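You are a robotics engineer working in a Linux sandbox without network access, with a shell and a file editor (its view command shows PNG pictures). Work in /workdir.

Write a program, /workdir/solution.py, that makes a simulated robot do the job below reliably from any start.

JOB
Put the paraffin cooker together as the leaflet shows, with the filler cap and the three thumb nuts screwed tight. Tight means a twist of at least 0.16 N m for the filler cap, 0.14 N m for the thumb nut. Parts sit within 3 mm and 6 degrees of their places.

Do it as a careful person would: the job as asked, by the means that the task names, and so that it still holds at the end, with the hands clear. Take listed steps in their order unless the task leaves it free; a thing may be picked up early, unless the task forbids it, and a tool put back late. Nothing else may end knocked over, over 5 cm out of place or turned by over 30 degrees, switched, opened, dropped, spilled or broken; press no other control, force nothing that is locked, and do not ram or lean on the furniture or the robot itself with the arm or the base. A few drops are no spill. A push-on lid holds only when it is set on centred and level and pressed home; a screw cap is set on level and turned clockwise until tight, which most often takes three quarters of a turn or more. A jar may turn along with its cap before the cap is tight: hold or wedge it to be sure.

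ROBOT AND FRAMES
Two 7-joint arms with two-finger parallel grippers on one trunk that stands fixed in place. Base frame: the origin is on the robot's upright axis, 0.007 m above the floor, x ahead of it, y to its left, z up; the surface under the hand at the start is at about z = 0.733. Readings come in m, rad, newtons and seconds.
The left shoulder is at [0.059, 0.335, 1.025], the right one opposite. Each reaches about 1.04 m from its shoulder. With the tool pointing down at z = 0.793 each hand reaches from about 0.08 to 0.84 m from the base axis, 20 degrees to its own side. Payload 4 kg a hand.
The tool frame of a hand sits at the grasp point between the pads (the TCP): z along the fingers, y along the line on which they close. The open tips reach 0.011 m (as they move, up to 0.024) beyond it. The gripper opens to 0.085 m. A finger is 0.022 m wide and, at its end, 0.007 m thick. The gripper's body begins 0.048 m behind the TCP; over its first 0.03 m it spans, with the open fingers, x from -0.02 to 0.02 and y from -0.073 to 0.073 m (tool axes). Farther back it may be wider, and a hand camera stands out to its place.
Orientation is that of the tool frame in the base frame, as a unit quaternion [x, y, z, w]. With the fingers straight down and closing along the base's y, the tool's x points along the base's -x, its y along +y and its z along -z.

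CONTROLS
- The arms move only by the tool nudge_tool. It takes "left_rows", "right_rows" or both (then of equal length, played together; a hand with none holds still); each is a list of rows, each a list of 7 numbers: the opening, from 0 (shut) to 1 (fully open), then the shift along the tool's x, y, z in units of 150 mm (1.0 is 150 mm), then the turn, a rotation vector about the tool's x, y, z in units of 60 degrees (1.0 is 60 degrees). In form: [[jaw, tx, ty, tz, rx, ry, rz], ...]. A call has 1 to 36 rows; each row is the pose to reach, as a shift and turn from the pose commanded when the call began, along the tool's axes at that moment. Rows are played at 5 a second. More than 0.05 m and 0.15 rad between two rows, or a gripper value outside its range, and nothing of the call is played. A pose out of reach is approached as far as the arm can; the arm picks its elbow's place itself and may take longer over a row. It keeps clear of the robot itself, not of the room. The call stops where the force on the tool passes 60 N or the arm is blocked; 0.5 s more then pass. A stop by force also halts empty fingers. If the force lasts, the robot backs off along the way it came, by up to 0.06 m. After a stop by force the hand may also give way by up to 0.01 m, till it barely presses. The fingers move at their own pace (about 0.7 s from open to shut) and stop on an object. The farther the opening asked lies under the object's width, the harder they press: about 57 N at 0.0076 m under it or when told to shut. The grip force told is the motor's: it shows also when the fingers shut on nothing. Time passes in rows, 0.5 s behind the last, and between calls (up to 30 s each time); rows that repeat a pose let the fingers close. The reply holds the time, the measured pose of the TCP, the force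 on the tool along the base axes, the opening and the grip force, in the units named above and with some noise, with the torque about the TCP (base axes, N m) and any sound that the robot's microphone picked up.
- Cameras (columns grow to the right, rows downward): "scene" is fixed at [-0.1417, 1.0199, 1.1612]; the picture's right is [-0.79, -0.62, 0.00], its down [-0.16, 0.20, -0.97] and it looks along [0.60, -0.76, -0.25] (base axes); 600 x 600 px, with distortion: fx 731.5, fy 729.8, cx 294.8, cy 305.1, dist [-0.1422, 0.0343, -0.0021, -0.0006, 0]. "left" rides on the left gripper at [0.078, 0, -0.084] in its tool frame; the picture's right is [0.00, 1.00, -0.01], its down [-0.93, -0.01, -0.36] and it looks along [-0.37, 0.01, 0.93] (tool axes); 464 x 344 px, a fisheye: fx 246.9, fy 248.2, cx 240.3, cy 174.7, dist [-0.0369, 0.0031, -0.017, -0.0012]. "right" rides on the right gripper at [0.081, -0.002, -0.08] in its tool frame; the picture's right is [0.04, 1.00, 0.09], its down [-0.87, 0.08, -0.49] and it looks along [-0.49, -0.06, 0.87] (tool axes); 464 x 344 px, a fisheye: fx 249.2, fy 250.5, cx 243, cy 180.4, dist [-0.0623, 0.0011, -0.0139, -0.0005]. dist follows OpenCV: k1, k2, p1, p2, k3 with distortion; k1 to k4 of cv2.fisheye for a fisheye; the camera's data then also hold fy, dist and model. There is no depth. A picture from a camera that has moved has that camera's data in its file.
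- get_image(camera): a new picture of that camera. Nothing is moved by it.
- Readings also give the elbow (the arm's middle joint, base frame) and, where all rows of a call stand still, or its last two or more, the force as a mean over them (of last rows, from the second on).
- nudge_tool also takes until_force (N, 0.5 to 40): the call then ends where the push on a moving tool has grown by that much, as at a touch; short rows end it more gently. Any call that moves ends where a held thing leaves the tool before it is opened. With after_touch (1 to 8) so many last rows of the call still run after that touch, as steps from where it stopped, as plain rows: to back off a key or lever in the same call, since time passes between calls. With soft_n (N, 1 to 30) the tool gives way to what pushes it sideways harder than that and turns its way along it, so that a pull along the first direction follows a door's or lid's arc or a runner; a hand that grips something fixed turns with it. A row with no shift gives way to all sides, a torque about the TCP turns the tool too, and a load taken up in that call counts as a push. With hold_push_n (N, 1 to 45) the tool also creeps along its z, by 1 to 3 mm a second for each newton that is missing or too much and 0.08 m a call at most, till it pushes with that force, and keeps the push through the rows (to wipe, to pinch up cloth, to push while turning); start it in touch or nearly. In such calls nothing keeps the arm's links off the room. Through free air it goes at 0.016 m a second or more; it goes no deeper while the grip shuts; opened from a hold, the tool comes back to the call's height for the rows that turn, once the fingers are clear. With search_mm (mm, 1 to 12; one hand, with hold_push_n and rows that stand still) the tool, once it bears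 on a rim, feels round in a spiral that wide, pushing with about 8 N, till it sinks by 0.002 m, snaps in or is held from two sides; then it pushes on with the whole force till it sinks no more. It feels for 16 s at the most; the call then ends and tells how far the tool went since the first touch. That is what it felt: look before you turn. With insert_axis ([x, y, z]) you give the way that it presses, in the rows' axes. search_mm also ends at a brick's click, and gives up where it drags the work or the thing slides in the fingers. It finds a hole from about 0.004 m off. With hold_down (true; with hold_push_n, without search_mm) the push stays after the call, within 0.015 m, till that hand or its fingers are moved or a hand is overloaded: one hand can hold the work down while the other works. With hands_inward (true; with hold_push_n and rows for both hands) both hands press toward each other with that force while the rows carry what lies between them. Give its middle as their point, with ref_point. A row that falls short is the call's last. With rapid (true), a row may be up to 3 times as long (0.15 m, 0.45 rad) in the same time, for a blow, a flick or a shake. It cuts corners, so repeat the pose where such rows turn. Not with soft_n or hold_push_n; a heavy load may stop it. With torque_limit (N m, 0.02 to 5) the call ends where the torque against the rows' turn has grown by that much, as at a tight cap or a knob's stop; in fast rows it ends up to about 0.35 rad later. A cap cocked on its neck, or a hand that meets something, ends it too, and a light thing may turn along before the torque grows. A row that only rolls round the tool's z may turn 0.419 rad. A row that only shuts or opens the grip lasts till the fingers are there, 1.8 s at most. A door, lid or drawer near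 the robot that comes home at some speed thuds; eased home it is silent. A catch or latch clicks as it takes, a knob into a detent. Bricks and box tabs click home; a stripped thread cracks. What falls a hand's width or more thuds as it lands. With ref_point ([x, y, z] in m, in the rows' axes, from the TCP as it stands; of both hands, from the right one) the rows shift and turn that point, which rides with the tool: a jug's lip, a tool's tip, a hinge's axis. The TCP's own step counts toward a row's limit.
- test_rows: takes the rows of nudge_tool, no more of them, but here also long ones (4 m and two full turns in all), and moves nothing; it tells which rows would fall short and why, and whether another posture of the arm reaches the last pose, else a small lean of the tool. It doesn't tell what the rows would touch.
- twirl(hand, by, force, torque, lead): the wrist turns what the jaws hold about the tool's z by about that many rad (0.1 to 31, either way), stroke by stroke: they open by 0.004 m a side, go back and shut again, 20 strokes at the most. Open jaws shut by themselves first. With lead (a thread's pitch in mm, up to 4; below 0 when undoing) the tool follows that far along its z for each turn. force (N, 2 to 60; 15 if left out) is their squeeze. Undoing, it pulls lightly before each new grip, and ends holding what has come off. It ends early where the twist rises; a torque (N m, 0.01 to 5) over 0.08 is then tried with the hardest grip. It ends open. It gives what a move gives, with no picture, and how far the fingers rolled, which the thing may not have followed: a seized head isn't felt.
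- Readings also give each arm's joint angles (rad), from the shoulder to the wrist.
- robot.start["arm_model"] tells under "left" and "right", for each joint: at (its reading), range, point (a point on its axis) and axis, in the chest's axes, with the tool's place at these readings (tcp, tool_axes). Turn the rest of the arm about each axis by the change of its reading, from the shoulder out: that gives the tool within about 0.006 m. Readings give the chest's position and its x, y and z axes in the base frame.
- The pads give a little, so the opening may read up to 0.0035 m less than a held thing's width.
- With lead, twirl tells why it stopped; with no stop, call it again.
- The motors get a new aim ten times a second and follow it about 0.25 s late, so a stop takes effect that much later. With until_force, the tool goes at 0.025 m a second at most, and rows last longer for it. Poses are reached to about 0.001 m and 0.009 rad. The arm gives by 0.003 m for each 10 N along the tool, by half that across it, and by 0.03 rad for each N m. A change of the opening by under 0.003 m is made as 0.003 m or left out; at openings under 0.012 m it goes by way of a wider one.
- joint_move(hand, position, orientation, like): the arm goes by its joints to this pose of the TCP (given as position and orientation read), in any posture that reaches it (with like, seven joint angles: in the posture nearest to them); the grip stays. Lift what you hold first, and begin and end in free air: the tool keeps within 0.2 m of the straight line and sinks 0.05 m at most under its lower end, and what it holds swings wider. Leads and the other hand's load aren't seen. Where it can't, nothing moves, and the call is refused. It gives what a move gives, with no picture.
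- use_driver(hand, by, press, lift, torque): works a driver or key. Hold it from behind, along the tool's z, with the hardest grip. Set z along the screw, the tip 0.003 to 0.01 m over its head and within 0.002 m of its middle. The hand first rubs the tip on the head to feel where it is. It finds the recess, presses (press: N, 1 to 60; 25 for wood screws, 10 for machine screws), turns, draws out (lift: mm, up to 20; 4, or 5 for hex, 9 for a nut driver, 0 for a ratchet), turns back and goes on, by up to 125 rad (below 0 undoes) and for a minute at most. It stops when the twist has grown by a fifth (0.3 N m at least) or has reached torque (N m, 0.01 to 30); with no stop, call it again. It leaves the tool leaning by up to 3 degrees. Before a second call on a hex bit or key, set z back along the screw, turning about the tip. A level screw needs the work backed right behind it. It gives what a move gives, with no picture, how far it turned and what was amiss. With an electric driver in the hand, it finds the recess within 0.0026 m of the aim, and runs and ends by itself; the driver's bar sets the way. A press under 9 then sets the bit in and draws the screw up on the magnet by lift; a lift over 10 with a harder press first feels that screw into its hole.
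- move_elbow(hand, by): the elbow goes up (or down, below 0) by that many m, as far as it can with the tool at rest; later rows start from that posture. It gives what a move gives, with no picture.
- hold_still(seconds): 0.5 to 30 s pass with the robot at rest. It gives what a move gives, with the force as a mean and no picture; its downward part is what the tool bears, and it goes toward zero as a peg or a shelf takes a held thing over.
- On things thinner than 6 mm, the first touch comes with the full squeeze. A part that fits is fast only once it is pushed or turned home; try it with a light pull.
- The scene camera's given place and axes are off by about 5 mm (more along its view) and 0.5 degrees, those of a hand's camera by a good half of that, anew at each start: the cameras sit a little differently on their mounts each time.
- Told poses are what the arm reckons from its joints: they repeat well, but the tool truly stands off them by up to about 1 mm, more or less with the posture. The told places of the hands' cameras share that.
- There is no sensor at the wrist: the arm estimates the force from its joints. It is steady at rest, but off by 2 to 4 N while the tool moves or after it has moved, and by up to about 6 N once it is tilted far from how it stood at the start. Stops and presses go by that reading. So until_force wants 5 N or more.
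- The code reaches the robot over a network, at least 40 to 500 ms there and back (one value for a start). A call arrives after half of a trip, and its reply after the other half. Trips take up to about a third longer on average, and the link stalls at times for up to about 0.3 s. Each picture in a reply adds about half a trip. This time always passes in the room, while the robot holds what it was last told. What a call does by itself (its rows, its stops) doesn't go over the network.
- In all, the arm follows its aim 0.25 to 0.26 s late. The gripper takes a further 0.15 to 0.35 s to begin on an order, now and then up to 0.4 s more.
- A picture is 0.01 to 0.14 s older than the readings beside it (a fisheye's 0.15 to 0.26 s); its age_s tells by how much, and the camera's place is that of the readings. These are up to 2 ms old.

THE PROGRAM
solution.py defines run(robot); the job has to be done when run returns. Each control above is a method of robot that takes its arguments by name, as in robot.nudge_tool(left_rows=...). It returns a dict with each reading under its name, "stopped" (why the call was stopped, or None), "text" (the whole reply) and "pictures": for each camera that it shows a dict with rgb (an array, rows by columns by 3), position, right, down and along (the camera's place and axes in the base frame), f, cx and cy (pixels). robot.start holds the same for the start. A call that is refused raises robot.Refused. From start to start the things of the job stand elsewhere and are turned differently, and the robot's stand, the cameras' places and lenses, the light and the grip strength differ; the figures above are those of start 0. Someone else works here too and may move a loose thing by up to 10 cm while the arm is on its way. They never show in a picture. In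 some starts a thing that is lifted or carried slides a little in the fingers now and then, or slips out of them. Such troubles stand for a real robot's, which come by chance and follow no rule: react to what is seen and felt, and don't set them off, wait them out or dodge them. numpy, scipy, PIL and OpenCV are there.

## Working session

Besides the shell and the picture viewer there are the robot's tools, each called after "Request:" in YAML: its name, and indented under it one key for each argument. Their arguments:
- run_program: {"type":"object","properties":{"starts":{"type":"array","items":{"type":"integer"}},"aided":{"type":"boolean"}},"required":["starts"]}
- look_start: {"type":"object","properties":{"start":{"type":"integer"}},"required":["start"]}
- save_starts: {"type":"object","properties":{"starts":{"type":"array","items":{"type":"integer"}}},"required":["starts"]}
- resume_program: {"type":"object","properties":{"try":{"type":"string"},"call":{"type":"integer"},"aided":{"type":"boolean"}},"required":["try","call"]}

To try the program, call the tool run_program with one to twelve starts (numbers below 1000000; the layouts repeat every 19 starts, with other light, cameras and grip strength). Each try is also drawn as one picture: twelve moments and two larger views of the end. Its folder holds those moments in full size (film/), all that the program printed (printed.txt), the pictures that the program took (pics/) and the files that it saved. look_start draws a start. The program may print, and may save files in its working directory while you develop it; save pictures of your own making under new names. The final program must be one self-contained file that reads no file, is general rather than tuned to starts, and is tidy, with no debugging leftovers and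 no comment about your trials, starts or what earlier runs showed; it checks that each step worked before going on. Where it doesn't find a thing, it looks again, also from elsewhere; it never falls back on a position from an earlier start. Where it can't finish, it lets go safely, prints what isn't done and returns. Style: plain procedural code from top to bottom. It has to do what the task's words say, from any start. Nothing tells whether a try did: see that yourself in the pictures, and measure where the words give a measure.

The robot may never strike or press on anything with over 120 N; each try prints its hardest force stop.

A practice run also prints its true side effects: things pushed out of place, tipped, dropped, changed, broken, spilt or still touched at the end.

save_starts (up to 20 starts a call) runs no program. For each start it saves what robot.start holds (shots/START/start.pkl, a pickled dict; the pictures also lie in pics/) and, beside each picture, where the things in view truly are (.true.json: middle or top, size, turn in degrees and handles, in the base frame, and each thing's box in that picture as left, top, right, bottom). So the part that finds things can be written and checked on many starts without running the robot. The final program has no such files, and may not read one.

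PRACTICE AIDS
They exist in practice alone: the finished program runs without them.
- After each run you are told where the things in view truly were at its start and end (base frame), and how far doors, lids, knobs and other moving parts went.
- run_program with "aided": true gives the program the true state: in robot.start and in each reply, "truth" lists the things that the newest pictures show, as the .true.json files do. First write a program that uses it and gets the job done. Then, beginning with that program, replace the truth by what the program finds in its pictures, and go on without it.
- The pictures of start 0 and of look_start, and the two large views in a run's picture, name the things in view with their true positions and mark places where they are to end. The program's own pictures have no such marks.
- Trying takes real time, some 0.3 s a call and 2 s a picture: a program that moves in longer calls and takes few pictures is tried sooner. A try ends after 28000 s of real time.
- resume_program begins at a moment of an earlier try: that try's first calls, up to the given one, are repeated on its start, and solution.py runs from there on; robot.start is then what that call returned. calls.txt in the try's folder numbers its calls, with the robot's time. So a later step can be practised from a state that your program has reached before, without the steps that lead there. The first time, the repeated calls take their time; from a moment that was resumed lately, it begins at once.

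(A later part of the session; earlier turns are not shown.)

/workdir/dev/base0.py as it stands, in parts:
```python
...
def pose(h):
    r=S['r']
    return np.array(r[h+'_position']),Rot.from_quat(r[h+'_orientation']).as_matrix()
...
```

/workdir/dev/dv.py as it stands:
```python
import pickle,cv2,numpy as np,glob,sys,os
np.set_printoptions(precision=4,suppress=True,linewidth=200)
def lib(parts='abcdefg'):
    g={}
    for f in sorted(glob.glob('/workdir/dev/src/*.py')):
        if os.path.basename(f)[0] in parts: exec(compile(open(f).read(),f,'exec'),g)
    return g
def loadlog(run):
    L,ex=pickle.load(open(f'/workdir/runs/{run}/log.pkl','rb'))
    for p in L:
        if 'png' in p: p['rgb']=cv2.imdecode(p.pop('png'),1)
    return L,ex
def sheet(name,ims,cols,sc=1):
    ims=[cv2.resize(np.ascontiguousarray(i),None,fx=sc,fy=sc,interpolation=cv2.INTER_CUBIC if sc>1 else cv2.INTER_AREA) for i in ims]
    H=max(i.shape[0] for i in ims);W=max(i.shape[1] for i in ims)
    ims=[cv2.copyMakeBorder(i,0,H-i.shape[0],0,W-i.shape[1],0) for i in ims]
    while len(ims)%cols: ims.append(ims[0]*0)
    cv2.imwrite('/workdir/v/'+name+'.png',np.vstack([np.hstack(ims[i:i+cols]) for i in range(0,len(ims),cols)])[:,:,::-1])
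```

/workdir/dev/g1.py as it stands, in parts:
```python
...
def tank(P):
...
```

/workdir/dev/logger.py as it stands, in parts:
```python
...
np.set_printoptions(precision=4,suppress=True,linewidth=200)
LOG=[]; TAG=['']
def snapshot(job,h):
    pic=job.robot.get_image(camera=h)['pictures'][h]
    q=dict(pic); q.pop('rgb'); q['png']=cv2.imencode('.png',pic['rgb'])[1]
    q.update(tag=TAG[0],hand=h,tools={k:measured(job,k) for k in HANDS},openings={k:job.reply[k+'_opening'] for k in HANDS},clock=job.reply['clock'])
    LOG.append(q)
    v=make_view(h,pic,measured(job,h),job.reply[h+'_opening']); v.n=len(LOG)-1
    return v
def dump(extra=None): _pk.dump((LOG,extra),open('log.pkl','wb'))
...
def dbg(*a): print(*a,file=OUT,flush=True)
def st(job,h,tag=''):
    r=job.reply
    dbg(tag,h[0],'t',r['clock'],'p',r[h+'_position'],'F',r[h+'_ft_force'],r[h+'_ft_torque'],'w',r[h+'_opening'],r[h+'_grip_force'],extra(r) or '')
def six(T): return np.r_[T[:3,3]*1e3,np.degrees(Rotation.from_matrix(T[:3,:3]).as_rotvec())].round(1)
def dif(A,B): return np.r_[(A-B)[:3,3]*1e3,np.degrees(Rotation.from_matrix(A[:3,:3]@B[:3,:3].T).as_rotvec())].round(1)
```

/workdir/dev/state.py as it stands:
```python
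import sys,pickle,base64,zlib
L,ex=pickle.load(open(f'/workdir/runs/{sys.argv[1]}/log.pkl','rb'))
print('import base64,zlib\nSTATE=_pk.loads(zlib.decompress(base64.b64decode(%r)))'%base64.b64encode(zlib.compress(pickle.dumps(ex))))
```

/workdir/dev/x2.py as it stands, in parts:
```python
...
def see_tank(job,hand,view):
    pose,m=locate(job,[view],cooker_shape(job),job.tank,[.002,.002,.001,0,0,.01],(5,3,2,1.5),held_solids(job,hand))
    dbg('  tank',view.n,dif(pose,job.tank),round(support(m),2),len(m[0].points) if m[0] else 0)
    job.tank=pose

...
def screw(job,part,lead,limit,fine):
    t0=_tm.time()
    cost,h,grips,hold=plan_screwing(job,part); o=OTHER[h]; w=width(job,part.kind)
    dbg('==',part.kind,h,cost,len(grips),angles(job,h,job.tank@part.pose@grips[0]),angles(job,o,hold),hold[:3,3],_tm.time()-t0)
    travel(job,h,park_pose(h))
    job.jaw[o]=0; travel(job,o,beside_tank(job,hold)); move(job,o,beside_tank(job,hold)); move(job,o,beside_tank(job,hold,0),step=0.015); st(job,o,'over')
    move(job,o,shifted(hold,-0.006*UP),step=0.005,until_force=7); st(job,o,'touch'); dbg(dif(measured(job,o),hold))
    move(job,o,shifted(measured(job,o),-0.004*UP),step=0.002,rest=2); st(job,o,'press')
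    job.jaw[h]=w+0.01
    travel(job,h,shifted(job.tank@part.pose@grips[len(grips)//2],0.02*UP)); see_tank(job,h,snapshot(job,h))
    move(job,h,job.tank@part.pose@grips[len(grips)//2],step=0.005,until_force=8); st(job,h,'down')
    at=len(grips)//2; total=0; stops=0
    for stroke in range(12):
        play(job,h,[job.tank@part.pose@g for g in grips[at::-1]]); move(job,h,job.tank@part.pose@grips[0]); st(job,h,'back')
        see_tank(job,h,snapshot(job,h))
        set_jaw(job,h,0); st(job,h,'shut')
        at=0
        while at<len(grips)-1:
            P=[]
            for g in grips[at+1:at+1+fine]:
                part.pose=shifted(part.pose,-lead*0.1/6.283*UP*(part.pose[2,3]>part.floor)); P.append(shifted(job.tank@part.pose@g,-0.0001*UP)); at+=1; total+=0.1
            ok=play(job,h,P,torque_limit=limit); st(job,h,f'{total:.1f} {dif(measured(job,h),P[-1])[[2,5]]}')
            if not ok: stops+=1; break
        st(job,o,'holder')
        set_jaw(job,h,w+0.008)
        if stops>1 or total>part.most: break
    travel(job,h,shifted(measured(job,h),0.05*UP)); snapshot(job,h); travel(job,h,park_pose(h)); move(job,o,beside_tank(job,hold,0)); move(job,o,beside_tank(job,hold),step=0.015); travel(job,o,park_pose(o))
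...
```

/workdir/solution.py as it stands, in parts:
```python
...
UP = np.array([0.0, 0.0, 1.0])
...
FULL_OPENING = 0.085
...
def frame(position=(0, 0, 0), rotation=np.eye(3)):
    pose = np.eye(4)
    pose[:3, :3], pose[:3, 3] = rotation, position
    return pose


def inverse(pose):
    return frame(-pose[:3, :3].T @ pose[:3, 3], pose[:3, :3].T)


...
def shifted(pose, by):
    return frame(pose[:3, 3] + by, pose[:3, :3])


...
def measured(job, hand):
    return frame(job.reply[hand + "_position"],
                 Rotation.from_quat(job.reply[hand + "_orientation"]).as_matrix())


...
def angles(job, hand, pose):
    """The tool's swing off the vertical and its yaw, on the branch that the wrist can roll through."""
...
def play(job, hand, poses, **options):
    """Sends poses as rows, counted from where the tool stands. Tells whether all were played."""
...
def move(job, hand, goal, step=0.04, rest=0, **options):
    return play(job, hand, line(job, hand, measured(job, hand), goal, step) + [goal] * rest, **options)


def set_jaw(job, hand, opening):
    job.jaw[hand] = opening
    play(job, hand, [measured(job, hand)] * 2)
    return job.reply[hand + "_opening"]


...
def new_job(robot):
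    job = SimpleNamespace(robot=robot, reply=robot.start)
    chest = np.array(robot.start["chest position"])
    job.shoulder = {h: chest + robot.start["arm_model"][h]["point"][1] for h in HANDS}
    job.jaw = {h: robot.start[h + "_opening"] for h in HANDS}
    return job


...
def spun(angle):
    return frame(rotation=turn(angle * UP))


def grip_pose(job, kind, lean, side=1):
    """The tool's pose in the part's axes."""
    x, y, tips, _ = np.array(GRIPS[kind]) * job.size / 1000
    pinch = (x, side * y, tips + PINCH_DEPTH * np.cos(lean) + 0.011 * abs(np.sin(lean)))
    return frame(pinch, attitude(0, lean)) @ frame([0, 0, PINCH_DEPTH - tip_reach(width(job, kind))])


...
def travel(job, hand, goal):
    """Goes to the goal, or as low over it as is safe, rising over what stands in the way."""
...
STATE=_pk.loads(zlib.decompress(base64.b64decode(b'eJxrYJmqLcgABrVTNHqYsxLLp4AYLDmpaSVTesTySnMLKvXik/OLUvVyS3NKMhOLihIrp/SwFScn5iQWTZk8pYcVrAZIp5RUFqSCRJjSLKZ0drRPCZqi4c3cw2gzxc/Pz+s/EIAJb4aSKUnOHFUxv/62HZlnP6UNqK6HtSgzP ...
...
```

```bash
cd /workdir; d=$(ls -d runs/* | tail -1); echo $d; cut -c1-250 $d/dbg.txt | grep -v -e '^back' -e '^holder' -e '^shut'
```

```text
runs/009_start1
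== nut left 5.171965454530002 22 [-0.0008 -0.001   0.4283] [0.8436 0.0959 1.6851] [ 0.5942 -0.1565  0.8353] 2.355424165725708
over r t 732.5 p [0.5937, -0.1566, 0.8465] F [-0.2, -2.2, -0.9] [-0.01, -0.01, -0.09] w 0.0 43.8 
touch r t 734.2 p [0.5944, -0.1569, 0.8344] F [1.2, -1.7, 2.4] [-0.3, -0.09, 0.25] w 0.0 43.8 {'stopped': "stopped in row 4 (right hand): the force on the tool changed by as much as was asked; the commanded pose now lies on the row's line, as far alo
[ 0.2 -0.4 -0.9 -0.2 -0.1  0.2]
press r t 735.8 p [0.5944, -0.157, 0.8344] F [-0.3, -2.6, 8.8] [-0.26, -0.03, 0.26] w 0.0 47.0 
  tank 0 [-0.9  0.3  0.3 -0.   0.   0. ] 0.53 1517
down l t 744.2 p [0.4851, -0.0027, 0.9429] F [1.8, -0.4, 1.1] [0.0, 0.14, -0.02] w 0.0331 0.0 
  tank 1 [-0.  -0.2 -0.5 -0.   0.   0. ] 0.52 2066
0.4 [1.2 0.1] l t 751.6 p [0.4852, -0.0027, 0.9433] F [0.9, 0.4, 3.0] [0.01, 0.09, 0.02] w 0.0215 56.7 
0.8 [1.3 0. ] l t 753.0 p [0.4851, -0.0026, 0.9433] F [0.7, 0.5, 5.2] [0.01, 0.03, 0.06] w 0.0215 56.7 
1.2 [ 1.3 -0. ] l t 754.5 p [0.4852, -0.0025, 0.9432] F [-2.1, 0.7, 7.6] [0.27, -0.22, 0.13] w 0.0215 56.5 
1.6 [ 1.4 -0.1] l t 755.9 p [0.4852, -0.0024, 0.9431] F [-1.0, 1.5, 9.0] [0.0, 0.01, 0.06] w 0.0215 56.6 
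2.0 [1.5 0.1] l t 757.3 p [0.4853, -0.0024, 0.9431] F [-1.1, 1.0, 11.8] [0.03, 0.07, 0.04] w 0.0215 56.7 
2.1 [ 1.4 -0.1] l t 758.2 p [0.4853, -0.0025, 0.943] F [-0.5, 3.5, 12.6] [-0.16, 0.03, 0.05] w 0.0215 56.5 
  tank 2 [ 0.3  0.1  0.6 -0.   0.   0.1] 0.52 2028
2.5 [-0.6 -0. ] l t 769.1 p [0.4846, -0.0023, 0.9414] F [-2.8, -0.5, 0.0] [-0.02, -0.13, 0.04] w 0.023 56.2 
2.9 [-0.3  0.3] l t 770.5 p [0.4857, -0.0016, 0.9416] F [-2.1, 2.2, -1.9] [-0.21, -0.04, 0.11] w 0.023 56.7 
3.3 [-0.4 -0.1] l t 772.1 p [0.4857, -0.0014, 0.9414] F [-0.9, 3.2, -0.1] [-0.05, 0.25, 0.07] w 0.023 56.7 
3.7 [-0.2  0.1] l t 773.5 p [0.4854, -0.0028, 0.9415] F [-2.4, 2.9, -1.7] [-0.04, 0.11, 0.07] w 0.023 56.6 
4.1 [-0.1  0.1] l t 775.0 p [0.4856, -0.0027, 0.9414] F [-0.4, 1.7, -3.2] [0.14, 0.38, 0.04] w 0.023 57.1 
4.2 [-0.1  0. ] l t 775.8 p [0.4855, -0.003, 0.9414] F [-1.1, 3.3, -2.9] [-0.14, -0.05, 0.26] w 0.023 56.8 
  tank 3 [ 0.2 -0.5 -0.3 -0.  -0.   0.5] 0.52 2039
4.6 [ 0. -0.] l t 787.1 p [0.4849, -0.0039, 0.9411] F [1.7, -0.4, -0.7] [-0.39, 0.0, -0.02] w 0.023 56.8 
5.0 [ 0.1 -0.2] l t 788.5 p [0.4847, -0.0041, 0.941] F [3.1, -1.0, -0.1] [-0.47, -0.02, 0.02] w 0.023 56.3 
5.4 [0.1 0. ] l t 789.9 p [0.4847, -0.0041, 0.9409] F [0.4, -1.7, 1.1] [-0.21, 0.09, 0.12] w 0.023 56.8 
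5.8 [0.1 0.1] l t 791.4 p [0.4846, -0.0041, 0.9408] F [1.0, -3.9, 0.6] [-0.11, 0.26, 0.06] w 0.023 57.0 
6.2 [0.3 0. ] l t 792.8 p [0.4845, -0.0038, 0.9408] F [2.1, -4.1, 1.6] [0.05, 0.1, 0.22] w 0.023 56.9 
6.3 [0.3 0. ] l t 793.6 p [0.4849, -0.0028, 0.9408] F [0.1, -4.8, 2.0] [-0.02, 0.2, 0.03] w 0.023 56.6 
  tank 4 [-0.5  1.1  0.4 -0.  -0.  -0.1] 0.51 2045
6.7 [-0.   0.1] l t 804.8 p [0.4841, -0.0025, 0.9408] F [-2.1, 3.2, -0.3] [-0.16, 0.09, -0.03] w 0.0215 56.9 
7.1 [ 0. -0.] l t 806.2 p [0.4851, -0.0019, 0.9407] F [-2.9, 2.2, 0.3] [-0.09, -0.08, -0.01] w 0.0215 56.6 
7.5 [0.1 0.1] l t 807.6 p [0.4852, -0.0021, 0.9406] F [-4.2, 4.5, 1.7] [-0.01, 0.05, 0.17] w 0.0215 56.6 
7.9 [ 0.1 -0. ] l t 809.0 p [0.4852, -0.0024, 0.9405] F [-0.2, 3.8, 1.3] [-0.39, 0.19, 0.1] w 0.0215 56.7 
8.3 [0.4 0.1] l t 810.6 p [0.485, -0.0027, 0.9407] F [-0.9, 4.1, 1.4] [-0.2, -0.05, 0.17] w 0.0215 56.0 
8.4 [0.4 0.2] l t 811.4 p [0.4847, -0.0029, 0.9407] F [0.3, 3.0, 1.1] [-0.09, 0.15, 0.08] w 0.0215 56.9 
  tank 5 [-0.  -1.1 -0.4 -0.  -0.   0.4] 0.51 2017
8.8 [ 0.6 -0.2] l t 822.2 p [0.484, -0.0038, 0.9403] F [1.7, -0.9, -1.5] [-0.25, 0.08, 0.07] w 0.023 57.2 
9.2 [ 0.6 -0.1] l t 823.6 p [0.4839, -0.004, 0.9402] F [0.7, 0.4, 3.2] [-0.07, 0.01, 0.05] w 0.023 56.2 
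9.6 [ 0.6 -0.1] l t 825.0 p [0.4838, -0.0041, 0.9401] F [0.3, 0.7, 4.0] [-0.27, 0.04, 0.17] w 0.023 56.9 
10.0 [0.6 0.1] l t 826.5 p [0.4837, -0.0041, 0.94] F [-0.3, -0.4, 3.8] [-0.03, 0.3, 0.02] w 0.023 56.5 
10.4 [ 0.8 -0.1] l t 827.9 p [0.4836, -0.0041, 0.94] F [-1.0, 1.0, 5.1] [-0.08, 0.05, 0.18] w 0.023 56.2 
10.5 [0.8 0. ] l t 828.7 p [0.4836, -0.0041, 0.94] F [-2.7, 1.0, 7.6] [-0.02, 0.17, 0.11] w 0.023 56.7 
  tank 6 [-0.7  0.3 -0.2 -0.  -0.   0.3] 0.5 2039
10.9 [ 0.7 -0.1] l t 839.7 p [0.484, -0.0038, 0.9395] F [-0.3, 1.4, 1.7] [-0.06, 0.08, -0.11] w 0.023 56.8 
11.3 [ 0.7 -0.1] l t 841.2 p [0.4836, -0.0043, 0.9394] F [2.6, 0.5, 0.8] [-0.28, 0.21, 0.02] w 0.023 56.8 
11.7 [ 0.7 -0.1] l t 842.6 p [0.4833, -0.0046, 0.9393] F [3.0, -0.4, 3.0] [-0.3, 0.28, -0.03] w 0.023 57.1 
12.1 [0.8 0.1] l t 844.0 p [0.4832, -0.0048, 0.9392] F [1.9, -0.1, 4.7] [-0.19, 0.17, 0.02] w 0.023 56.6 
12.5 [0.9 0.1] l t 845.5 p [0.4829, -0.0049, 0.9392] F [3.3, -2.3, 4.5] [0.02, 0.27, 0.05] w 0.023 56.9 
12.6 [ 0.9 -0.2] l t 846.3 p [0.4828, -0.0049, 0.9392] F [2.4, -2.6, 7.3] [-0.06, 0.08, -0.04] w 0.023 56.5 
  tank 7 [-0.8 -0.5  0.  -0.   0.  -0. ] 0.49 2020
13.0 [ 1.2 -0.1] l t 857.4 p [0.4829, -0.004, 0.9394] F [1.0, -0.5, 2.1] [-0.06, 0.09, 0.03] w 0.0215 56.9 
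13.4 [1.3 0. ] l t 858.9 p [0.4829, -0.0041, 0.9393] F [0.5, 2.4, 3.6] [-0.12, 0.29, -0.07] w 0.0215 56.6 
13.8 [1.3 0. ] l t 860.3 p [0.4829, -0.0043, 0.9392] F [1.9, 1.8, 7.2] [-0.08, 0.25, 0.17] w 0.0215 57.1 
14.2 [1.3 0.3] l t 861.7 p [0.4828, -0.0043, 0.9391] F [1.8, 3.5, 8.3] [-0.13, 0.15, 0.03] w 0.0215 56.7 
14.6 [ 1.4 -0.2] l t 863.1 p [0.4828, -0.0042, 0.939] F [2.8, 3.4, 12.2] [0.22, 0.14, 0.05] w 0.0215 57.3 
14.7 [1.4 0.1] l t 864.0 p [0.4828, -0.0042, 0.939] F [3.1, 4.7, 14.2] [0.04, 0.35, 0.0] w 0.0215 56.7 
  tank 8 [ 2.   0.1 -0.6 -0.  -0.   0.5] 0.2 1962
15.1 [-0.6  0.2] l t 875.1 p [0.4827, -0.0, 0.9363] F [-3.3, 4.3, 1.9] [0.06, 0.04, 0.13] w 0.023 56.7 
15.5 [-0.8  0.3] l t 876.6 p [0.4833, -0.0041, 0.936] F [-3.7, 7.0, 1.3] [0.14, 0.25, 0.08] w 0.023 56.6 
15.9 [-0.5 -0. ] l t 878.0 p [0.4835, -0.0053, 0.9361] F [-4.8, 7.6, 0.3] [0.16, 0.26, 0.13] w 0.023 56.6 
16.3 [-0.5 -0.4] l t 879.5 p [0.4852, -0.0049, 0.936] F [-2.5, 5.7, -0.7] [0.2, 0.28, -0.02] w 0.023 56.6 
16.7 [-0.8  0.2] l t 880.9 p [0.4841, -0.007, 0.9356] F [-2.3, 2.6, -4.2] [-0.19, -0.08, -0.03] w 0.023 56.9 
16.8 [-0.4 -0.2] l t 881.7 p [0.483, -0.0073, 0.936] F [0.1, 1.1, -8.1] [0.06, -0.13, 0.07] w 0.023 56.7 
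  tank 9 [ 0.4 -1.2 -0.8 -0.  -0.  -0.2] 0.18 2020
17.2 [2.2 0.2] l t 893.3 p [0.4849, -0.0065, 0.9376] F [3.5, -4.3, 3.9] [0.28, -0.18, 0.03] w 0.0215 56.3 
17.6 [ 2.3 -0.4] l t 894.7 p [0.4848, -0.0071, 0.9376] F [3.8, -4.2, 7.3] [0.05, 0.05, 0.07] w 0.0215 56.9 
18.0 [ 2.3 -0.1] l t 896.1 p [0.4843, -0.0076, 0.9375] F [3.5, -5.9, 10.5] [0.07, 0.1, 0.08] w 0.0215 56.4 
18.4 [2.2 0.4] l t 897.6 p [0.4839, -0.0081, 0.9373] F [4.0, -7.6, 14.3] [-0.26, 0.19, 0.21] w 0.0215 56.5 
18.8 [ 2.2 -0.4] l t 899.0 p [0.4834, -0.0083, 0.9371] F [2.3, -11.1, 17.0] [-0.29, 0.0, 0.17] w 0.0215 56.3 
18.9 [ 2.2 -0.1] l t 899.8 p [0.4835, -0.0073, 0.9371] F [0.1, -10.1, 21.6] [-0.28, 0.01, 0.01] w 0.0215 56.8 
  tank 10 [-0.5 -0.7 -0.9  0.   0.   0.1] 0.14 2013
19.3 [-0.5  0.2] l t 911.2 p [0.4838, -0.0061, 0.9334] F [0.6, -0.1, -0.2] [-0.17, 0.01, 0.16] w 0.0 45.7 
19.7 [0.4 0.1] l t 912.7 p [0.4835, -0.0076, 0.9341] F [1.2, 0.2, -0.5] [-0.23, 0.19, 0.1] w 0.0 45.3 
20.1 [-0.1  0. ] l t 914.1 p [0.4838, -0.0066, 0.9335] F [-0.1, -0.3, -1.0] [-0.13, 0.06, -0.03] w 0.0 45.5 
20.5 [ 0.3 -0.1] l t 915.6 p [0.4837, -0.0074, 0.9338] F [0.5, 0.1, -1.2] [-0.19, 0.06, 0.06] w 0.0 46.2 
20.9 [-0.4  0.1] l t 917.0 p [0.4838, -0.0063, 0.9331] F [0.6, 0.0, -1.1] [-0.09, 0.15, 0.08] w 0.0 45.4 
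21.0 [ 0.5 -0.1] l t 917.8 p [0.4837, -0.0071, 0.934] F [1.3, 0.2, -0.2] [-0.26, 0.23, -0.03] w 0.0 45.4 
== nut right 4.816521811063009 22 [-0.0008 -0.001   1.4584] [-0.8172 -0.2376 -1.2888] [0.5186 0.031  0.8326] 2.3334457874298096
over l t 950.1 p [0.5188, 0.031, 0.8439] F [1.1, 0.6, -0.5] [-0.29, -0.13, 0.1] w 0.0 45.1 
touch l t 951.6 p [0.5184, 0.0312, 0.834] F [0.9, -0.7, 1.5] [-0.33, -0.08, 0.17] w 0.0 46.2 {'stopped': "stopped in row 4 (left hand): the force on the tool changed by as much as was asked; the commanded pose now lies on the row's line, as far along
[-0.2  0.2  1.4 -0.2 -0.6 -0.3]
press l t 953.3 p [0.5183, 0.0312, 0.8339] F [-0.2, 0.0, 9.1] [-0.33, -0.07, 0.15] w 0.0 47.2 
  tank 12 [-0.9  1.1 -1.4 -0.  -0.  -0.8] 0.17 2042
down r t 961.1 p [0.5244, -0.1524, 0.9383] F [-0.9, 0.7, 0.3] [-0.25, -0.05, -0.22] w 0.0328 0.1 
  tank 13 [ 0.   0.8  0.8 -0.  -0.  -0.3] 0.14 1312
0.7 [-0.1  0.4] r t 969.0 p [0.5223, -0.1506, 0.9393] F [-2.3, -6.1, 2.2] [0.12, 0.2, 0.08] w 0.023 57.0 
1.4 [ 0.3 -0.2] r t 971.0 p [0.5228, -0.1476, 0.9395] F [-1.7, 1.9, 3.1] [-0.11, 0.38, 0.1] w 0.023 56.3 
2.1 [0.2 0.2] r t 973.0 p [0.5251, -0.1463, 0.9392] F [1.2, 6.7, 1.4] [0.28, 0.09, 0.12] w 0.023 56.9 
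  tank 14 [ 0.2 -0.7  1.3 -0.   0.   1. ] 0.21 1298
2.8 [-0.6 -0.1] r t 984.8 p [0.5234, -0.1507, 0.9394] F [-3.9, 0.1, 0.1] [-0.01, -0.19, 0.09] w 0.0226 57.0 
3.5 [-0.4  0.2] r t 986.8 p [0.5253, -0.1508, 0.9394] F [-3.3, 3.2, -0.7] [-0.25, -0.35, 0.03] w 0.0226 56.6 
4.2 [-0.5 -0.1] r t 988.8 p [0.5254, -0.1497, 0.9391] F [-1.1, 5.5, 0.7] [0.34, 0.01, 0.06] w 0.0226 57.0 
  tank 15 [-0.2  0.5  1.7 -0.   0.   1. ] 0.23 1316
4.9 [-1.3 -0.2] r t 1000.6 p [0.5259, -0.1514, 0.9398] F [-3.0, -2.6, -4.3] [-0.03, -0.23, -0.12] w 0.0215 56.8 
5.6 [-1.   0.1] r t 1002.6 p [0.5264, -0.1502, 0.9399] F [-2.2, 2.1, -6.8] [-0.03, -0.06, 0.13] w 0.0215 56.7 
6.3 [-1.   0.3] r t 1004.6 p [0.5274, -0.1493, 0.9396] F [0.0, 5.2, -9.4] [0.13, 0.06, 0.04] w 0.0215 57.2 
  tank 16 [ 0.6  0.3  0.1 -0.   0.   0.7] 0.22 1293
7.0 [1. 0.] r t 1016.2 p [0.5266, -0.1512, 0.9415] F [-2.5, 0.6, 4.5] [-0.09, -0.04, 0.07] w 0.023 56.0 
7.7 [1.5 0.3] r t 1018.2 p [0.5278, -0.1506, 0.9418] F [-3.1, 2.9, 5.8] [0.0, 0.17, 0.05] w 0.023 56.8 
8.4 [1.3 0.2] r t 1020.2 p [0.528, -0.1492, 0.9414] F [-4.8, 4.2, 6.6] [0.22, 0.08, 0.04] w 0.023 57.0 
  tank 17 [ 0.6 -0.5  0.3 -0.   0.   0.3] 0.22 1322
9.1 [0.3 0.2] r t 1031.8 p [0.5279, -0.1512, 0.9405] F [-3.3, 1.0, 1.0] [0.29, -0.02, 0.03] w 0.023 56.5 
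9.8 [ 0.7 -0.2] r t 1033.8 p [0.5285, -0.1506, 0.9406] F [-5.5, 4.4, 1.0] [0.22, -0.22, 0.0] w 0.023 56.6 
10.5 [0.7 0.1] r t 1035.8 p [0.5294, -0.1502, 0.9404] F [-2.7, 4.7, 2.2] [0.31, 0.14, 0.03] w 0.023 56.6 
  tank 18 [-0.1  0.1  0.3 -0.   0.   0.4] 0.22 1331
11.2 [-0.4 -0. ] r t 1047.5 p [0.529, -0.1514, 0.9394] F [-1.0, 1.8, -1.3] [0.22, 0.0, 0.15] w 0.023 56.4 
11.9 [-0.7 -0.2] r t 1049.6 p [0.5287, -0.1508, 0.9389] F [0.1, 4.9, -1.9] [0.15, 0.23, 0.03] w 0.023 57.0 
12.6 [-0.4  0.4] r t 1051.6 p [0.5296, -0.1507, 0.939] F [-1.6, 7.8, -0.9] [0.14, 0.07, 0.23] w 0.023 56.5 
  tank 19 [-0.2 -0.6  1.  -0.   0.   0.4] 0.2 1337
13.3 [-0.7 -0. ] r t 1063.8 p [0.5295, -0.1521, 0.9395] F [-4.2, -0.8, 1.7] [0.13, -0.34, -0.03] w 0.023 57.0 
14.0 [-0.5  0.1] r t 1065.8 p [0.5293, -0.1512, 0.9394] F [-3.8, 0.4, 0.0] [0.37, -0.16, 0.15] w 0.023 56.9 
14.7 [-0.5  0.1] r t 1068.0 p [0.5304, -0.1505, 0.9392] F [-1.7, 5.9, -0.1] [0.12, 0.02, 0.16] w 0.023 56.8 
  tank 20 [-0.1  0.3 -0.5 -0.  -0.  -0.6] 0.21 1340
15.4 [1.6 0.2] r t 1080.3 p [0.5286, -0.1522, 0.9406] F [-0.4, 0.2, 3.2] [-0.03, 0.1, 0.1] w 0.023 56.5 
16.1 [2.  0.1] r t 1082.3 p [0.528, -0.151, 0.9407] F [-4.7, 1.0, 6.8] [0.18, -0.14, 0.32] w 0.023 56.6 
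16.8 [2.  0.1] r t 1084.5 p [0.5289, -0.1506, 0.9405] F [-6.3, 4.8, 10.5] [0.0, -0.15, 0.01] w 0.023 56.6 
  tank 21 [-0.3 -0.9  0.4 -0.  -0.   0.6] 0.2 1341
17.5 [0.7 0.1] r t 1096.5 p [0.5285, -0.1526, 0.9394] F [-2.6, 3.1, 1.7] [-0.12, -0.08, 0.11] w 0.0226 56.8 
18.2 [0.7 0.1] r t 1098.5 p [0.5284, -0.1512, 0.9391] F [-3.9, 4.9, 4.9] [-0.01, 0.1, 0.11] w 0.0226 56.9 
18.9 [1.  0.3] r t 1100.6 p [0.53, -0.1514, 0.9392] F [-5.0, 7.8, 5.5] [0.16, -0.11, 0.15] w 0.0226 57.0 
  tank 22 [-0.3 -0.2  1.  -0.   0.   0.4] 0.21 1335
19.6 [-0.7 -0.1] r t 1112.5 p [0.5291, -0.1527, 0.9383] F [-3.4, 2.0, 0.2] [0.08, -0.32, 0.09] w 0.023 56.5 
20.3 [-0.7  0.3] r t 1114.5 p [0.5297, -0.1524, 0.9381] F [-2.6, 2.2, 0.5] [0.56, 0.0, 0.01] w 0.023 56.7 
21.0 [-0.9  0.3] r t 1116.6 p [0.5305, -0.1515, 0.9378] F [0.4, 7.1, -4.0] [0.4, 0.0, -0.04] w 0.023 56.7 
== nut right 4.147415836826265 22 [-0.0008 -0.001   1.5707] [-0.1589 -0.8362 -0.1871] [ 0.4455 -0.0485  0.8377] 2.214649200439453
over l t 1149.9 p [0.4459, -0.0483, 0.8498] F [-1.9, 0.0, -0.6] [-0.19, -0.44, 0.23] w 0.0 45.1 
touch l t 1151.3 p [0.445, -0.0488, 0.8313] F [-0.4, -0.5, -0.2] [-0.18, -0.02, 0.23] w 0.0 45.3 
[-0.5 -0.3 -6.4  0.2 -0.  -0. ]
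press l t 1153.0 p [0.4451, -0.0487, 0.8274] F [-0.5, -0.7, 0.1] [-0.2, -0.04, 0.29] w 0.0 46.0 
  tank 24 [-1.   0.4 -0.9 -0.  -0.  -0.6] 0.15 893
down r t 1161.7 p [0.6293, -0.0388, 0.9536] F [-1.4, -0.1, 2.6] [0.02, -0.4, 0.05] w 0.0316 0.0 {'stopped': "stopped in row 8 (right hand): the force on the tool changed by as much as was asked; the commanded pose now lies on the row's line, as far a
  tank 25 [-0.2 -0.4  0.1 -0.   0.   0.3] 0.11 1420
2.1 [0.3 0.1] r t 1175.3 p [0.6284, -0.0387, 0.9441] F [-0.4, -0.2, 0.0] [-0.13, -0.09, 0.05] w 0.0 45.5 
  tank 26 [-1.2  0.9  1.6 -0.  -0.  -0.1] 0.11 1427
4.2 [-0.3 -0.2] r t 1189.5 p [0.6272, -0.0374, 0.9445] F [0.0, -1.3, -1.0] [0.1, -0.12, -0.08] w 0.0 45.3 
  tank 27 [-0.4 -0.9 -0.6 -0.  -0.   0.7] 0.12 1397
6.3 [-0.1  0. ] r t 1203.8 p [0.6269, -0.0388, 0.9434] F [0.0, 0.6, 0.7] [-0.24, -0.07, -0.14] w 0.0 45.7 
  tank 28 [-0.1 -0.7 -0.8 -0.  -0.   0.2] 0.12 1408
8.4 [0.7 0.3] r t 1218.1 p [0.626, -0.0379, 0.9428] F [-0.2, -0.2, 0.6] [0.03, 0.03, -0.04] w 0.0 45.9 
  tank 29 [-0.4 -0.4 -0.1 -0.  -0.   0.3] 0.12 1416
10.5 [ 0.2 -0.3] r t 1232.5 p [0.6258, -0.0386, 0.9415] F [0.1, -0.3, -0.3] [-0.1, -0.11, 0.11] w 0.0 45.5 
  tank 30 [ 0.1  0.1 -0.4 -0.  -0.   0.2] 0.12 1415
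12.6 [ 0.9 55.5] r t 1246.8 p [0.6259, -0.0379, 0.9411] F [-0.2, 0.4, 0.1] [-0.17, -0.1, 0.03] w 0.0 45.6 {'stopped': 'stopped in row 12 (right hand): the torque grew by the amount asked; the commanded pose is now the measured one', 'stopped in row 1
```

```bash
cd /workdir/dev; cat > t.py <<'E'
from dv import *
L,ex=loadlog('009_start1'); print(len(L))
sheet('a',[L[i]['rgb'] for i in (1,7,8,9,10,11,12,23)],4,1)
E
python t.py; grep -e '^back' -e '^holder' -e '^shut' ../runs/009_start1/dbg.txt | cut -c1-130 | sed -n '16,30p'
```

```text
31
back l t 836.4 p [0.4842, -0.0036, 0.94] F [0.9, -1.4, -1.3] [-0.05, 0.04, -0.11] w 0.0316 0.1 
shut l t 838.3 p [0.4839, -0.0035, 0.9396] F [0.7, -0.9, -1.2] [-0.06, 0.04, -0.07] w 0.023 57.2 
holder r t 846.3 p [0.5949, -0.1567, 0.8344] F [0.4, -1.9, 8.6] [-0.13, -0.1, 0.32] w 0.0 46.8 
back l t 854.1 p [0.4834, -0.0036, 0.9393] F [0.9, 0.0, -0.2] [-0.02, 0.15, 0.04] w 0.0308 0.1 
shut l t 856.0 p [0.4829, -0.004, 0.9394] F [0.8, 0.0, -0.2] [0.0, 0.13, 0.03] w 0.0215 56.9 
holder r t 864.0 p [0.5949, -0.1567, 0.8344] F [0.4, -2.1, 8.5] [-0.15, -0.11, 0.29] w 0.0 47.2 
back l t 871.7 p [0.4816, -0.0042, 0.9364] F [0.7, -1.4, -0.8] [0.16, -0.06, -0.06] w 0.0308 0.0 
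shut l t 873.7 p [0.4816, -0.0043, 0.9363] F [0.6, -2.4, 0.4] [-0.07, -0.07, -0.08] w 0.023 56.9 
holder r t 881.7 p [0.5969, -0.159, 0.8343] F [1.5, -5.7, 6.6] [0.16, -0.13, -0.1] w 0.0 46.8 
back l t 889.9 p [0.4847, -0.0063, 0.9373] F [3.1, -2.8, 1.1] [-0.06, 0.02, 0.07] w 0.0316 1.9 
shut l t 891.9 p [0.4847, -0.0058, 0.9377] F [3.1, -3.2, 1.7] [-0.08, 0.04, 0.15] w 0.0215 57.3 
holder r t 899.8 p [0.5921, -0.1529, 0.8343] F [-3.1, 2.1, 6.8] [0.03, -0.15, -0.01] w 0.0 46.9 
back l t 908.0 p [0.4858, -0.0057, 0.9351] F [1.1, -0.5, -0.2] [-0.18, 0.25, -0.02] w 0.0308 0.0 
shut l t 909.7 p [0.4854, -0.0061, 0.9348] F [1.0, -0.6, -0.1] [-0.14, 0.28, -0.04] w 0.0 46.3 
holder r t 917.8 p [0.5965, -0.1573, 0.8343] F [2.0, -2.6, 6.4] [0.04, 0.04, -0.09] w 0.0 46.9 
```

View /workdir/v/a.png

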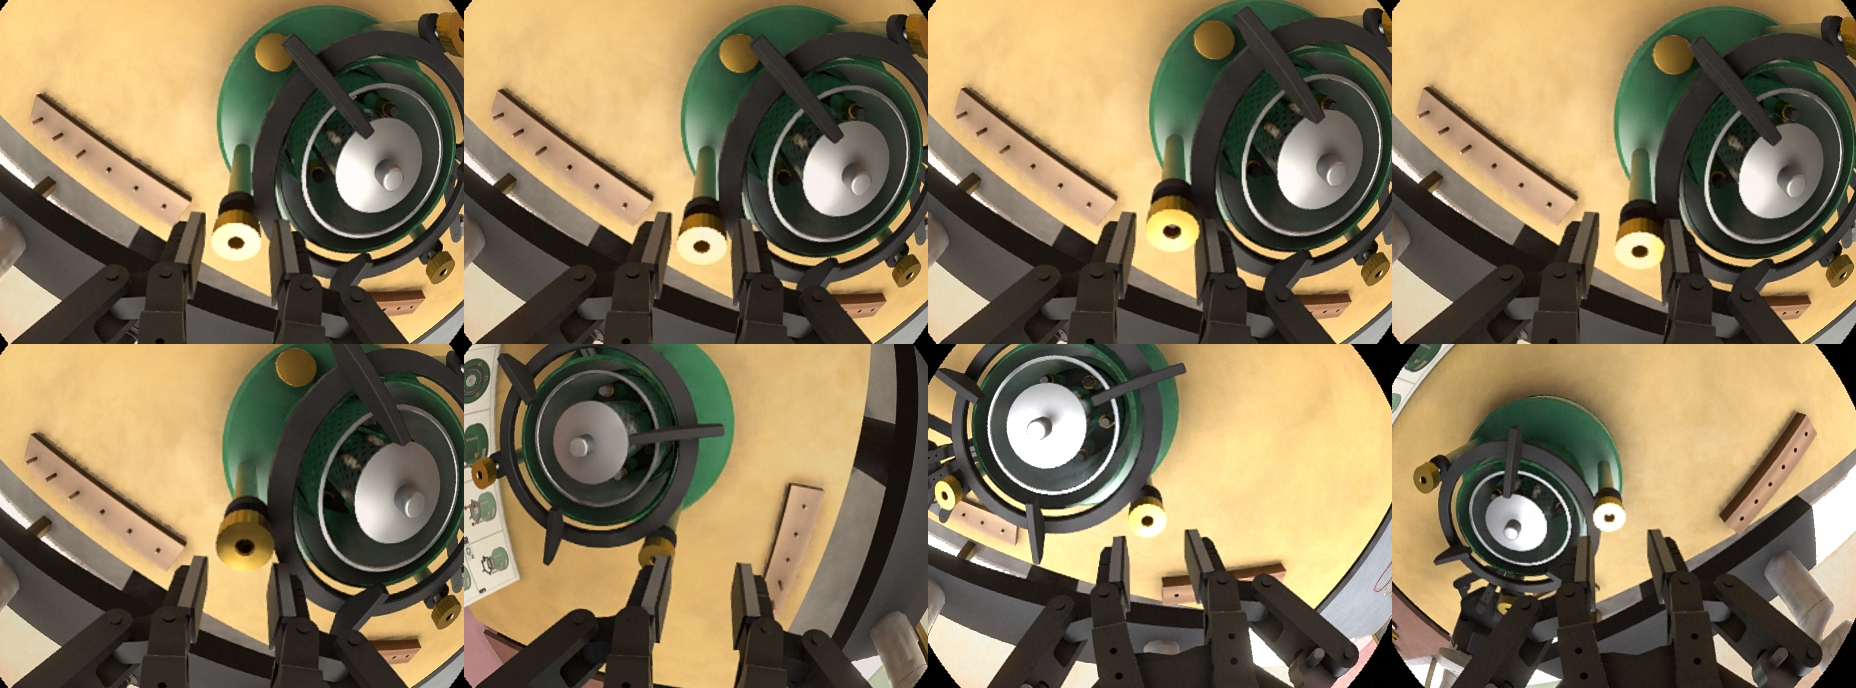

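```bash
cd /workdir; for r in 007 008 009; do stat -c '%n %y' runs/${r}_start1/solution.py runs/${r}_start1/film.png | cut -c1-50; done; cd dev; sed -n '1,/^    at=len(grips)/p' x2.py > x3.py; sed -i 's/-0.004\*UP),step=0.002/-0.008*UP),step=0.002/' x3.py; cat >> x3.py <<'E'
    for k in range(4):
        job.reply=job.robot.twirl(hand=h,by=20,force=20,torque=0.2,lead=lead*1000); st(job,h,'twirl'); dbg(job.reply['text'].split('chest axes')[1][50:]); job.jaw[h]=job.reply[h+'_opening']
        see_tank(job,h,snapshot(job,h))
    z=measured(job,h)[2,3]
    def G(i):
        T=job.tank@part.pose@grips[i]; T[2,3]=z; return T
    move(job,h,G(0)); move(job,h,G(0)); set_jaw(job,h,0); st(job,h,'shut')
    for i in range(1,16):
        play(job,h,[G(i)]*3); st(job,h,f'{i} {dif(measured(job,h),G(i))[5]}')
    st(job,o,'holder')
    set_jaw(job,h,w+0.01); see_tank(job,h,snapshot(job,h))
    travel(job,h,shifted(measured(job,h),0.05*UP)); snapshot(job,h)
def run(robot):
    job=new_job(robot); vars(job).update(STATE)
    try:
        part=[p for p in job.fitted if p.kind=='nut'][1]
        part.pose=shifted(part.pose,0.0075*UP)
        screw(job,part,0.0009,0,0)
    finally: dump()
E
(cat src/*.py logger.py; python state.py 007_start1; cat x3.py) > ../solution.py
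```

```text
runs/007_start1/solution.py 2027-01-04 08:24:06.22
runs/007_start1/film.png 1970-01-01 00:00:00.00000
runs/008_start1/solution.py 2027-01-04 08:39:17.56
runs/008_start1/film.png 1970-01-01 00:00:00.00000
runs/009_start1/solution.py 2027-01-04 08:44:56.52
runs/009_start1/film.png 1970-01-01 00:00:00.00000
```

Request:
resume_program:
  try: "007_start1"
  call: 435

```text
start 1: the program ran to its end; ended at 997 s after 39 calls; force stops 0; side effects: para tank is still touched; picture: runs/010_start1/film.png
truly, at the start (base frame, m): paraffin cooker tank middle [0.543, -0.066, 0.836], turned 163.0 degrees; wick middle [0.306, -0.111, 0.77], turned 169.0 degrees; wick middle [0.38, -0.145, 0.77], turned 2.0 degrees; wick middle [0.544, -0.349, 0.77], turned 155.0 degrees; wick middle [0.298, -0.198, 0.77], turned -21.0 degrees; wick middle [0.459, -0.517, 0.77], turned 67.0 degrees; wick middle [0.506, -0.567, 0.77], turned -135.0 degrees; narrow burner sleeve middle [0.459, -0.298, 0.791], turned -68.0 degrees; wide burner sleeve middle [0.629, -0.561, 0.791], turned -24.0 degrees; cooker chimney middle [0.706, -0.343, 0.792], turned 88.0 degrees; flame spreader middle [0.461, -0.392, 0.762], turned 23.0 degrees; pot stand middle [0.698, 0.188, 0.764], turned 153.0 degrees; spacer middle [0.363, 0.235, 0.806], turned 63.0 degrees; spacer middle [0.362, 0.194, 0.806], turned 125.0 degrees; spacer middle [0.374, 0.149, 0.806], turned -169.0 degrees; filler cap middle [0.643, -0.452, 0.757], turned 58.0 degrees
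truly, at the end (base frame, m): paraffin cooker tank middle [0.547, -0.066, 0.836], turned 164.0 degrees; wick middle [0.511, -0.056, 0.833], turned -155.0 degrees; wick middle [0.52, -0.092, 0.833], turned 6.0 degrees; wick middle [0.574, -0.04, 0.833], turned -170.0 degrees; wick middle [0.538, -0.029, 0.833], turned 14.0 degrees; wick middle [0.556, -0.103, 0.833], turned 132.0 degrees; wick middle [0.584, -0.076, 0.833], turned -71.0 degrees; narrow burner sleeve middle [0.547, -0.066, 0.851], turned -54.0 degrees; wide burner sleeve middle [0.547, -0.067, 0.851], turned -18.0 degrees; cooker chimney middle [0.547, -0.065, 0.853], turned 141.0 degrees; flame spreader middle [0.548, -0.066, 0.898], turned 66.0 degrees; pot stand middle [0.547, -0.069, 0.914], turned 164.0 degrees; spacer middle [0.523, -0.151, 0.855], turned 46.0 degrees; spacer middle [0.485, -0.003, 0.855], turned 148.0 degrees; spacer middle [0.633, -0.045, 0.855], turned 156.0 degrees; filler cap middle [0.571, 0.017, 0.822], turned 52.0 degrees
```

```bash
cd /workdir; d=$(ls -d runs/* | tail -1); echo $d; cut -c1-350 $d/dbg.txt
```

```text
runs/010_start1
== nut right 4.820204309721576 22 [-0.0008 -0.001   1.4655] [-0.824  -0.2129 -1.319 ] [0.5222 0.0341 0.835 ] 2.611807107925415
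over l t 732.0 p [0.5226, 0.0334, 0.8472] F [0.4, -1.9, -1.5] [-0.33, -0.1, 0.44] w 0.0 43.3 
touch l t 733.7 p [0.5214, 0.034, 0.8339] F [0.9, 0.0, 0.7] [-0.34, 0.01, 0.05] w 0.0 43.7 {'stopped': "stopped in row 4 (left hand): the force on the tool changed by as much as was asked; the commanded pose now lies on the row's line, as far along as the tool got", 'stopped in row 4 (left hand)': "the force on the tool changed by as much as was as
[-0.8 -0.1 -1.1 -0.  -0.2  0.1]
press l t 735.7 p [0.5213, 0.0341, 0.8338] F [-1.2, 2.8, 16.6] [-0.45, 0.01, 0.09] w 0.0 46.5 
  tank 0 [-0.4 -0.3 -0.3  0.  -0.   0.2] 0.53 2050
down r t 743.0 p [0.5241, -0.1507, 0.9425] F [0.5, 0.0, -0.1] [-0.25, -0.03, 0.09] w 0.0331 0.1 
twirl r t 806.1 p [0.5245, -0.15, 0.9406] F [-0.6, -1.1, 0.2] [-0.06, 0.02, 0.23] w 0.0335 0.1 {'fingers rolled': 16.057, 'strokes': 6}
0.0, 1.0]]
fingers rolled: 16.057
strokes: 6
  tank 1 [-0.4 -0.1  0.5  0.  -0.   0.3] 0.45 1386
twirl r t 878.3 p [0.523, -0.1494, 0.9396] F [-0.4, -2.3, 0.7] [0.33, -0.02, 0.09] w 0.0328 0.0 {'fingers rolled': 15.708, 'strokes': 6}
0.0, 1.0]]
fingers rolled: 15.708
strokes: 6
  tank 2 [ 0.1 -0.1  0.1  0.  -0.  -0.1] 0.45 1387
twirl r t 955.8 p [0.5233, -0.1509, 0.9381] F [-0.2, -0.1, 0.1] [-0.03, -0.03, 0.05] w 0.0328 0.1 {'stopped': 'the twist at the wrist rose to the torque asked for', 'fingers rolled': 12.793, 'strokes': 7}
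0.0, 1.0]]
fingers rolled: 12.793
strokes: 7
stopped: the twist at the wrist rose to the torque asked for
  tank 3 [ 0.5  0.1 -0.5  0.   0.  -0.5] 0.5 1529
twirl r t 968.0 p [0.5233, -0.1509, 0.9386] F [-0.7, 0.4, -0.9] [-0.14, -0.25, -0.02] w 0.0328 0.0 {'stopped': 'the twist at the wrist rose to the torque asked for', 'fingers rolled': 0.0, 'strokes': 2}
0.0, 1.0]]
fingers rolled: 0.0
strokes: 2
stopped: the twist at the wrist rose to the torque asked for
  tank 4 [-0.1 -0.2 -0.   0.  -0.  -0. ] 0.49 1520
shut r t 974.6 p [0.5233, -0.1507, 0.9388] F [2.0, 0.3, 0.0] [0.02, 0.4, -0.02] w 0.023 56.7 
1 0.5 r t 975.8 p [0.5234, -0.1507, 0.9388] F [-3.7, -1.4, 2.6] [-0.08, -0.21, 0.29] w 0.0226 56.7 
2 -0.2 r t 977.0 p [0.5234, -0.1501, 0.9387] F [-4.0, 0.0, 3.9] [0.04, 0.17, 0.14] w 0.0222 57.4 
3 0.3 r t 978.3 p [0.5235, -0.1503, 0.9386] F [-6.2, -0.7, 4.2] [-0.06, -0.07, 0.25] w 0.0218 56.3 
4 0.3 r t 979.5 p [0.5235, -0.1504, 0.9386] F [-3.4, -0.6, 2.0] [0.07, 0.24, 0.41] w 0.0215 56.1 
5 0.1 r t 980.7 p [0.5235, -0.1504, 0.9386] F [-4.8, 0.1, 1.7] [0.05, -0.24, 0.52] w 0.0215 57.0 
6 0.1 r t 982.0 p [0.5235, -0.1505, 0.9385] F [-1.9, -0.2, 2.1] [0.24, 0.36, 0.45] w 0.0215 56.7 
7 0.2 r t 983.2 p [0.5235, -0.1505, 0.9385] F [-4.4, 1.4, -0.4] [0.31, -0.16, 0.53] w 0.0218 56.6 
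8 0.1 r t 984.4 p [0.5235, -0.1508, 0.9386] F [-3.2, 2.4, 0.5] [-0.08, 0.1, 0.9] w 0.0218 56.5 
9 0.2 r t 985.7 p [0.5235, -0.1508, 0.9386] F [-3.4, 2.5, 1.1] [0.24, 0.33, 0.72] w 0.0218 56.9 
10 -0.0 r t 986.9 p [0.5242, -0.1504, 0.9385] F [-3.2, 0.3, -0.3] [0.07, 0.08, 0.71] w 0.0226 56.8 
11 -0.4 r t 988.1 p [0.5242, -0.1506, 0.9384] F [-1.9, 2.5, -0.6] [-0.26, -0.08, 0.67] w 0.023 56.3 
12 -0.2 r t 989.4 p [0.5236, -0.1507, 0.9386] F [-0.8, 0.3, 0.1] [0.53, 0.1, 0.43] w 0.023 56.7 
13 -0.3 r t 990.6 p [0.5238, -0.1507, 0.9386] F [-4.6, 0.8, 0.5] [0.02, -0.34, 0.4] w 0.023 57.1 
14 -0.0 r t 991.8 p [0.5237, -0.1507, 0.9386] F [-1.4, 2.7, -0.9] [-0.07, 0.05, 0.35] w 0.023 56.6 
15 -0.2 r t 993.0 p [0.5237, -0.1508, 0.9386] F [-1.2, 2.5, -0.3] [-0.04, -0.12, 0.15] w 0.0226 57.0 
holder l t 993.0 p [0.5221, 0.0335, 0.8337] F [0.5, 0.9, 15.5] [-0.51, 0.02, -0.01] w 0.0 46.4 
  tank 5 [-0.1 -0.5  0.   0.   0.  -0.1] 0.45 1864
```

```bash
cd /workdir/dev; sed -i "s/dbg(tag,h\[0\],'t',r\['clock'\],/dbg(tag,h[0],'t',r['clock'],'W',round(_tm.time()-T0),/; s/^LOG=\[\]; TAG/T0=_tm.time(); LOG=[]; TAG/" logger.py; sed -n '1,/^STATE.update/p' x2.py > x4.py; cat >> x4.py <<'E'
def rows(job,h,items,**o):
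    back=inverse(measured(job,h)); R=[]
    for jaw,pose in items:
        s=back@pose; R.append([jaw/FULL_OPENING,*s[:3,3]/0.15,*Rotation.from_matrix(s[:3,:3]).as_rotvec()/(np.pi/3)])
    job.reply=job.robot.nudge_tool(**{h+'_rows':np.round(R,6).tolist()},**o)
def run(robot):
    job=new_job(robot); vars(job).update(STATE); dbg(_tm.ctime())
    try:
        part=[p for p in job.fitted if p.kind=='nut'][1]; part.pose=shifted(part.pose,0.0075*UP); h='right'; w=0.033; job.jaw[h]=w
        st(job,h,'start')
        def G(y): return frame((job.tank@part.pose)[:3,3])@spun(y)@grip_pose(job,'nut',0)
        travel(job,h,shifted(G(1.9),0.02*UP)); st(job,h,'free'); see_tank(job,h,snapshot(job,h)); st(job,h,'pic')
        move(job,h,G(1.9),step=0.01); st(job,h,'down')
        set_jaw(job,h,0); st(job,h,'shut')
        play(job,h,[G(y) for y in np.arange(1.6,-1.2,-0.3)],rapid=True); st(job,h,f'turn {angles(job,h,measured(job,h))[2]}')
        set_jaw(job,h,w); st(job,h,'open')
        play(job,h,[G(y) for y in np.linspace(-1.1,1.9,8)[1:]],rapid=True); st(job,h,f'back {angles(job,h,measured(job,h))[2]}')
        see_tank(job,h,snapshot(job,h))
        rows(job,h,[(0.02,measured(job,h))]+[(0.02,G(y)) for y in np.linspace(1.9,-1.1,8)[1:]],rapid=True,torque_limit=0.4); st(job,h,f'shut+turn {angles(job,h,measured(job,h))[2]}')
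        y0=angles(job,h,measured(job,h))[2]
        rows(job,h,[(w,measured(job,h))]+[(w,G(y)) for y in np.linspace(y0,1.9,8)[1:]],rapid=True); st(job,h,f'open+back {angles(job,h,measured(job,h))[2]}')
        see_tank(job,h,snapshot(job,h))
        move(job,h,shifted(measured(job,h),0.05*UP)); st(job,h,'up')
        move(job,h,shifted(measured(job,h),0.05*UP)); st(job,h,'up')
    finally: dump(); dbg(_tm.ctime())
E
(cat src/*.py logger.py; python state.py 007_start1; cat x4.py) > ../solution.py
```

```text
(no output)
```

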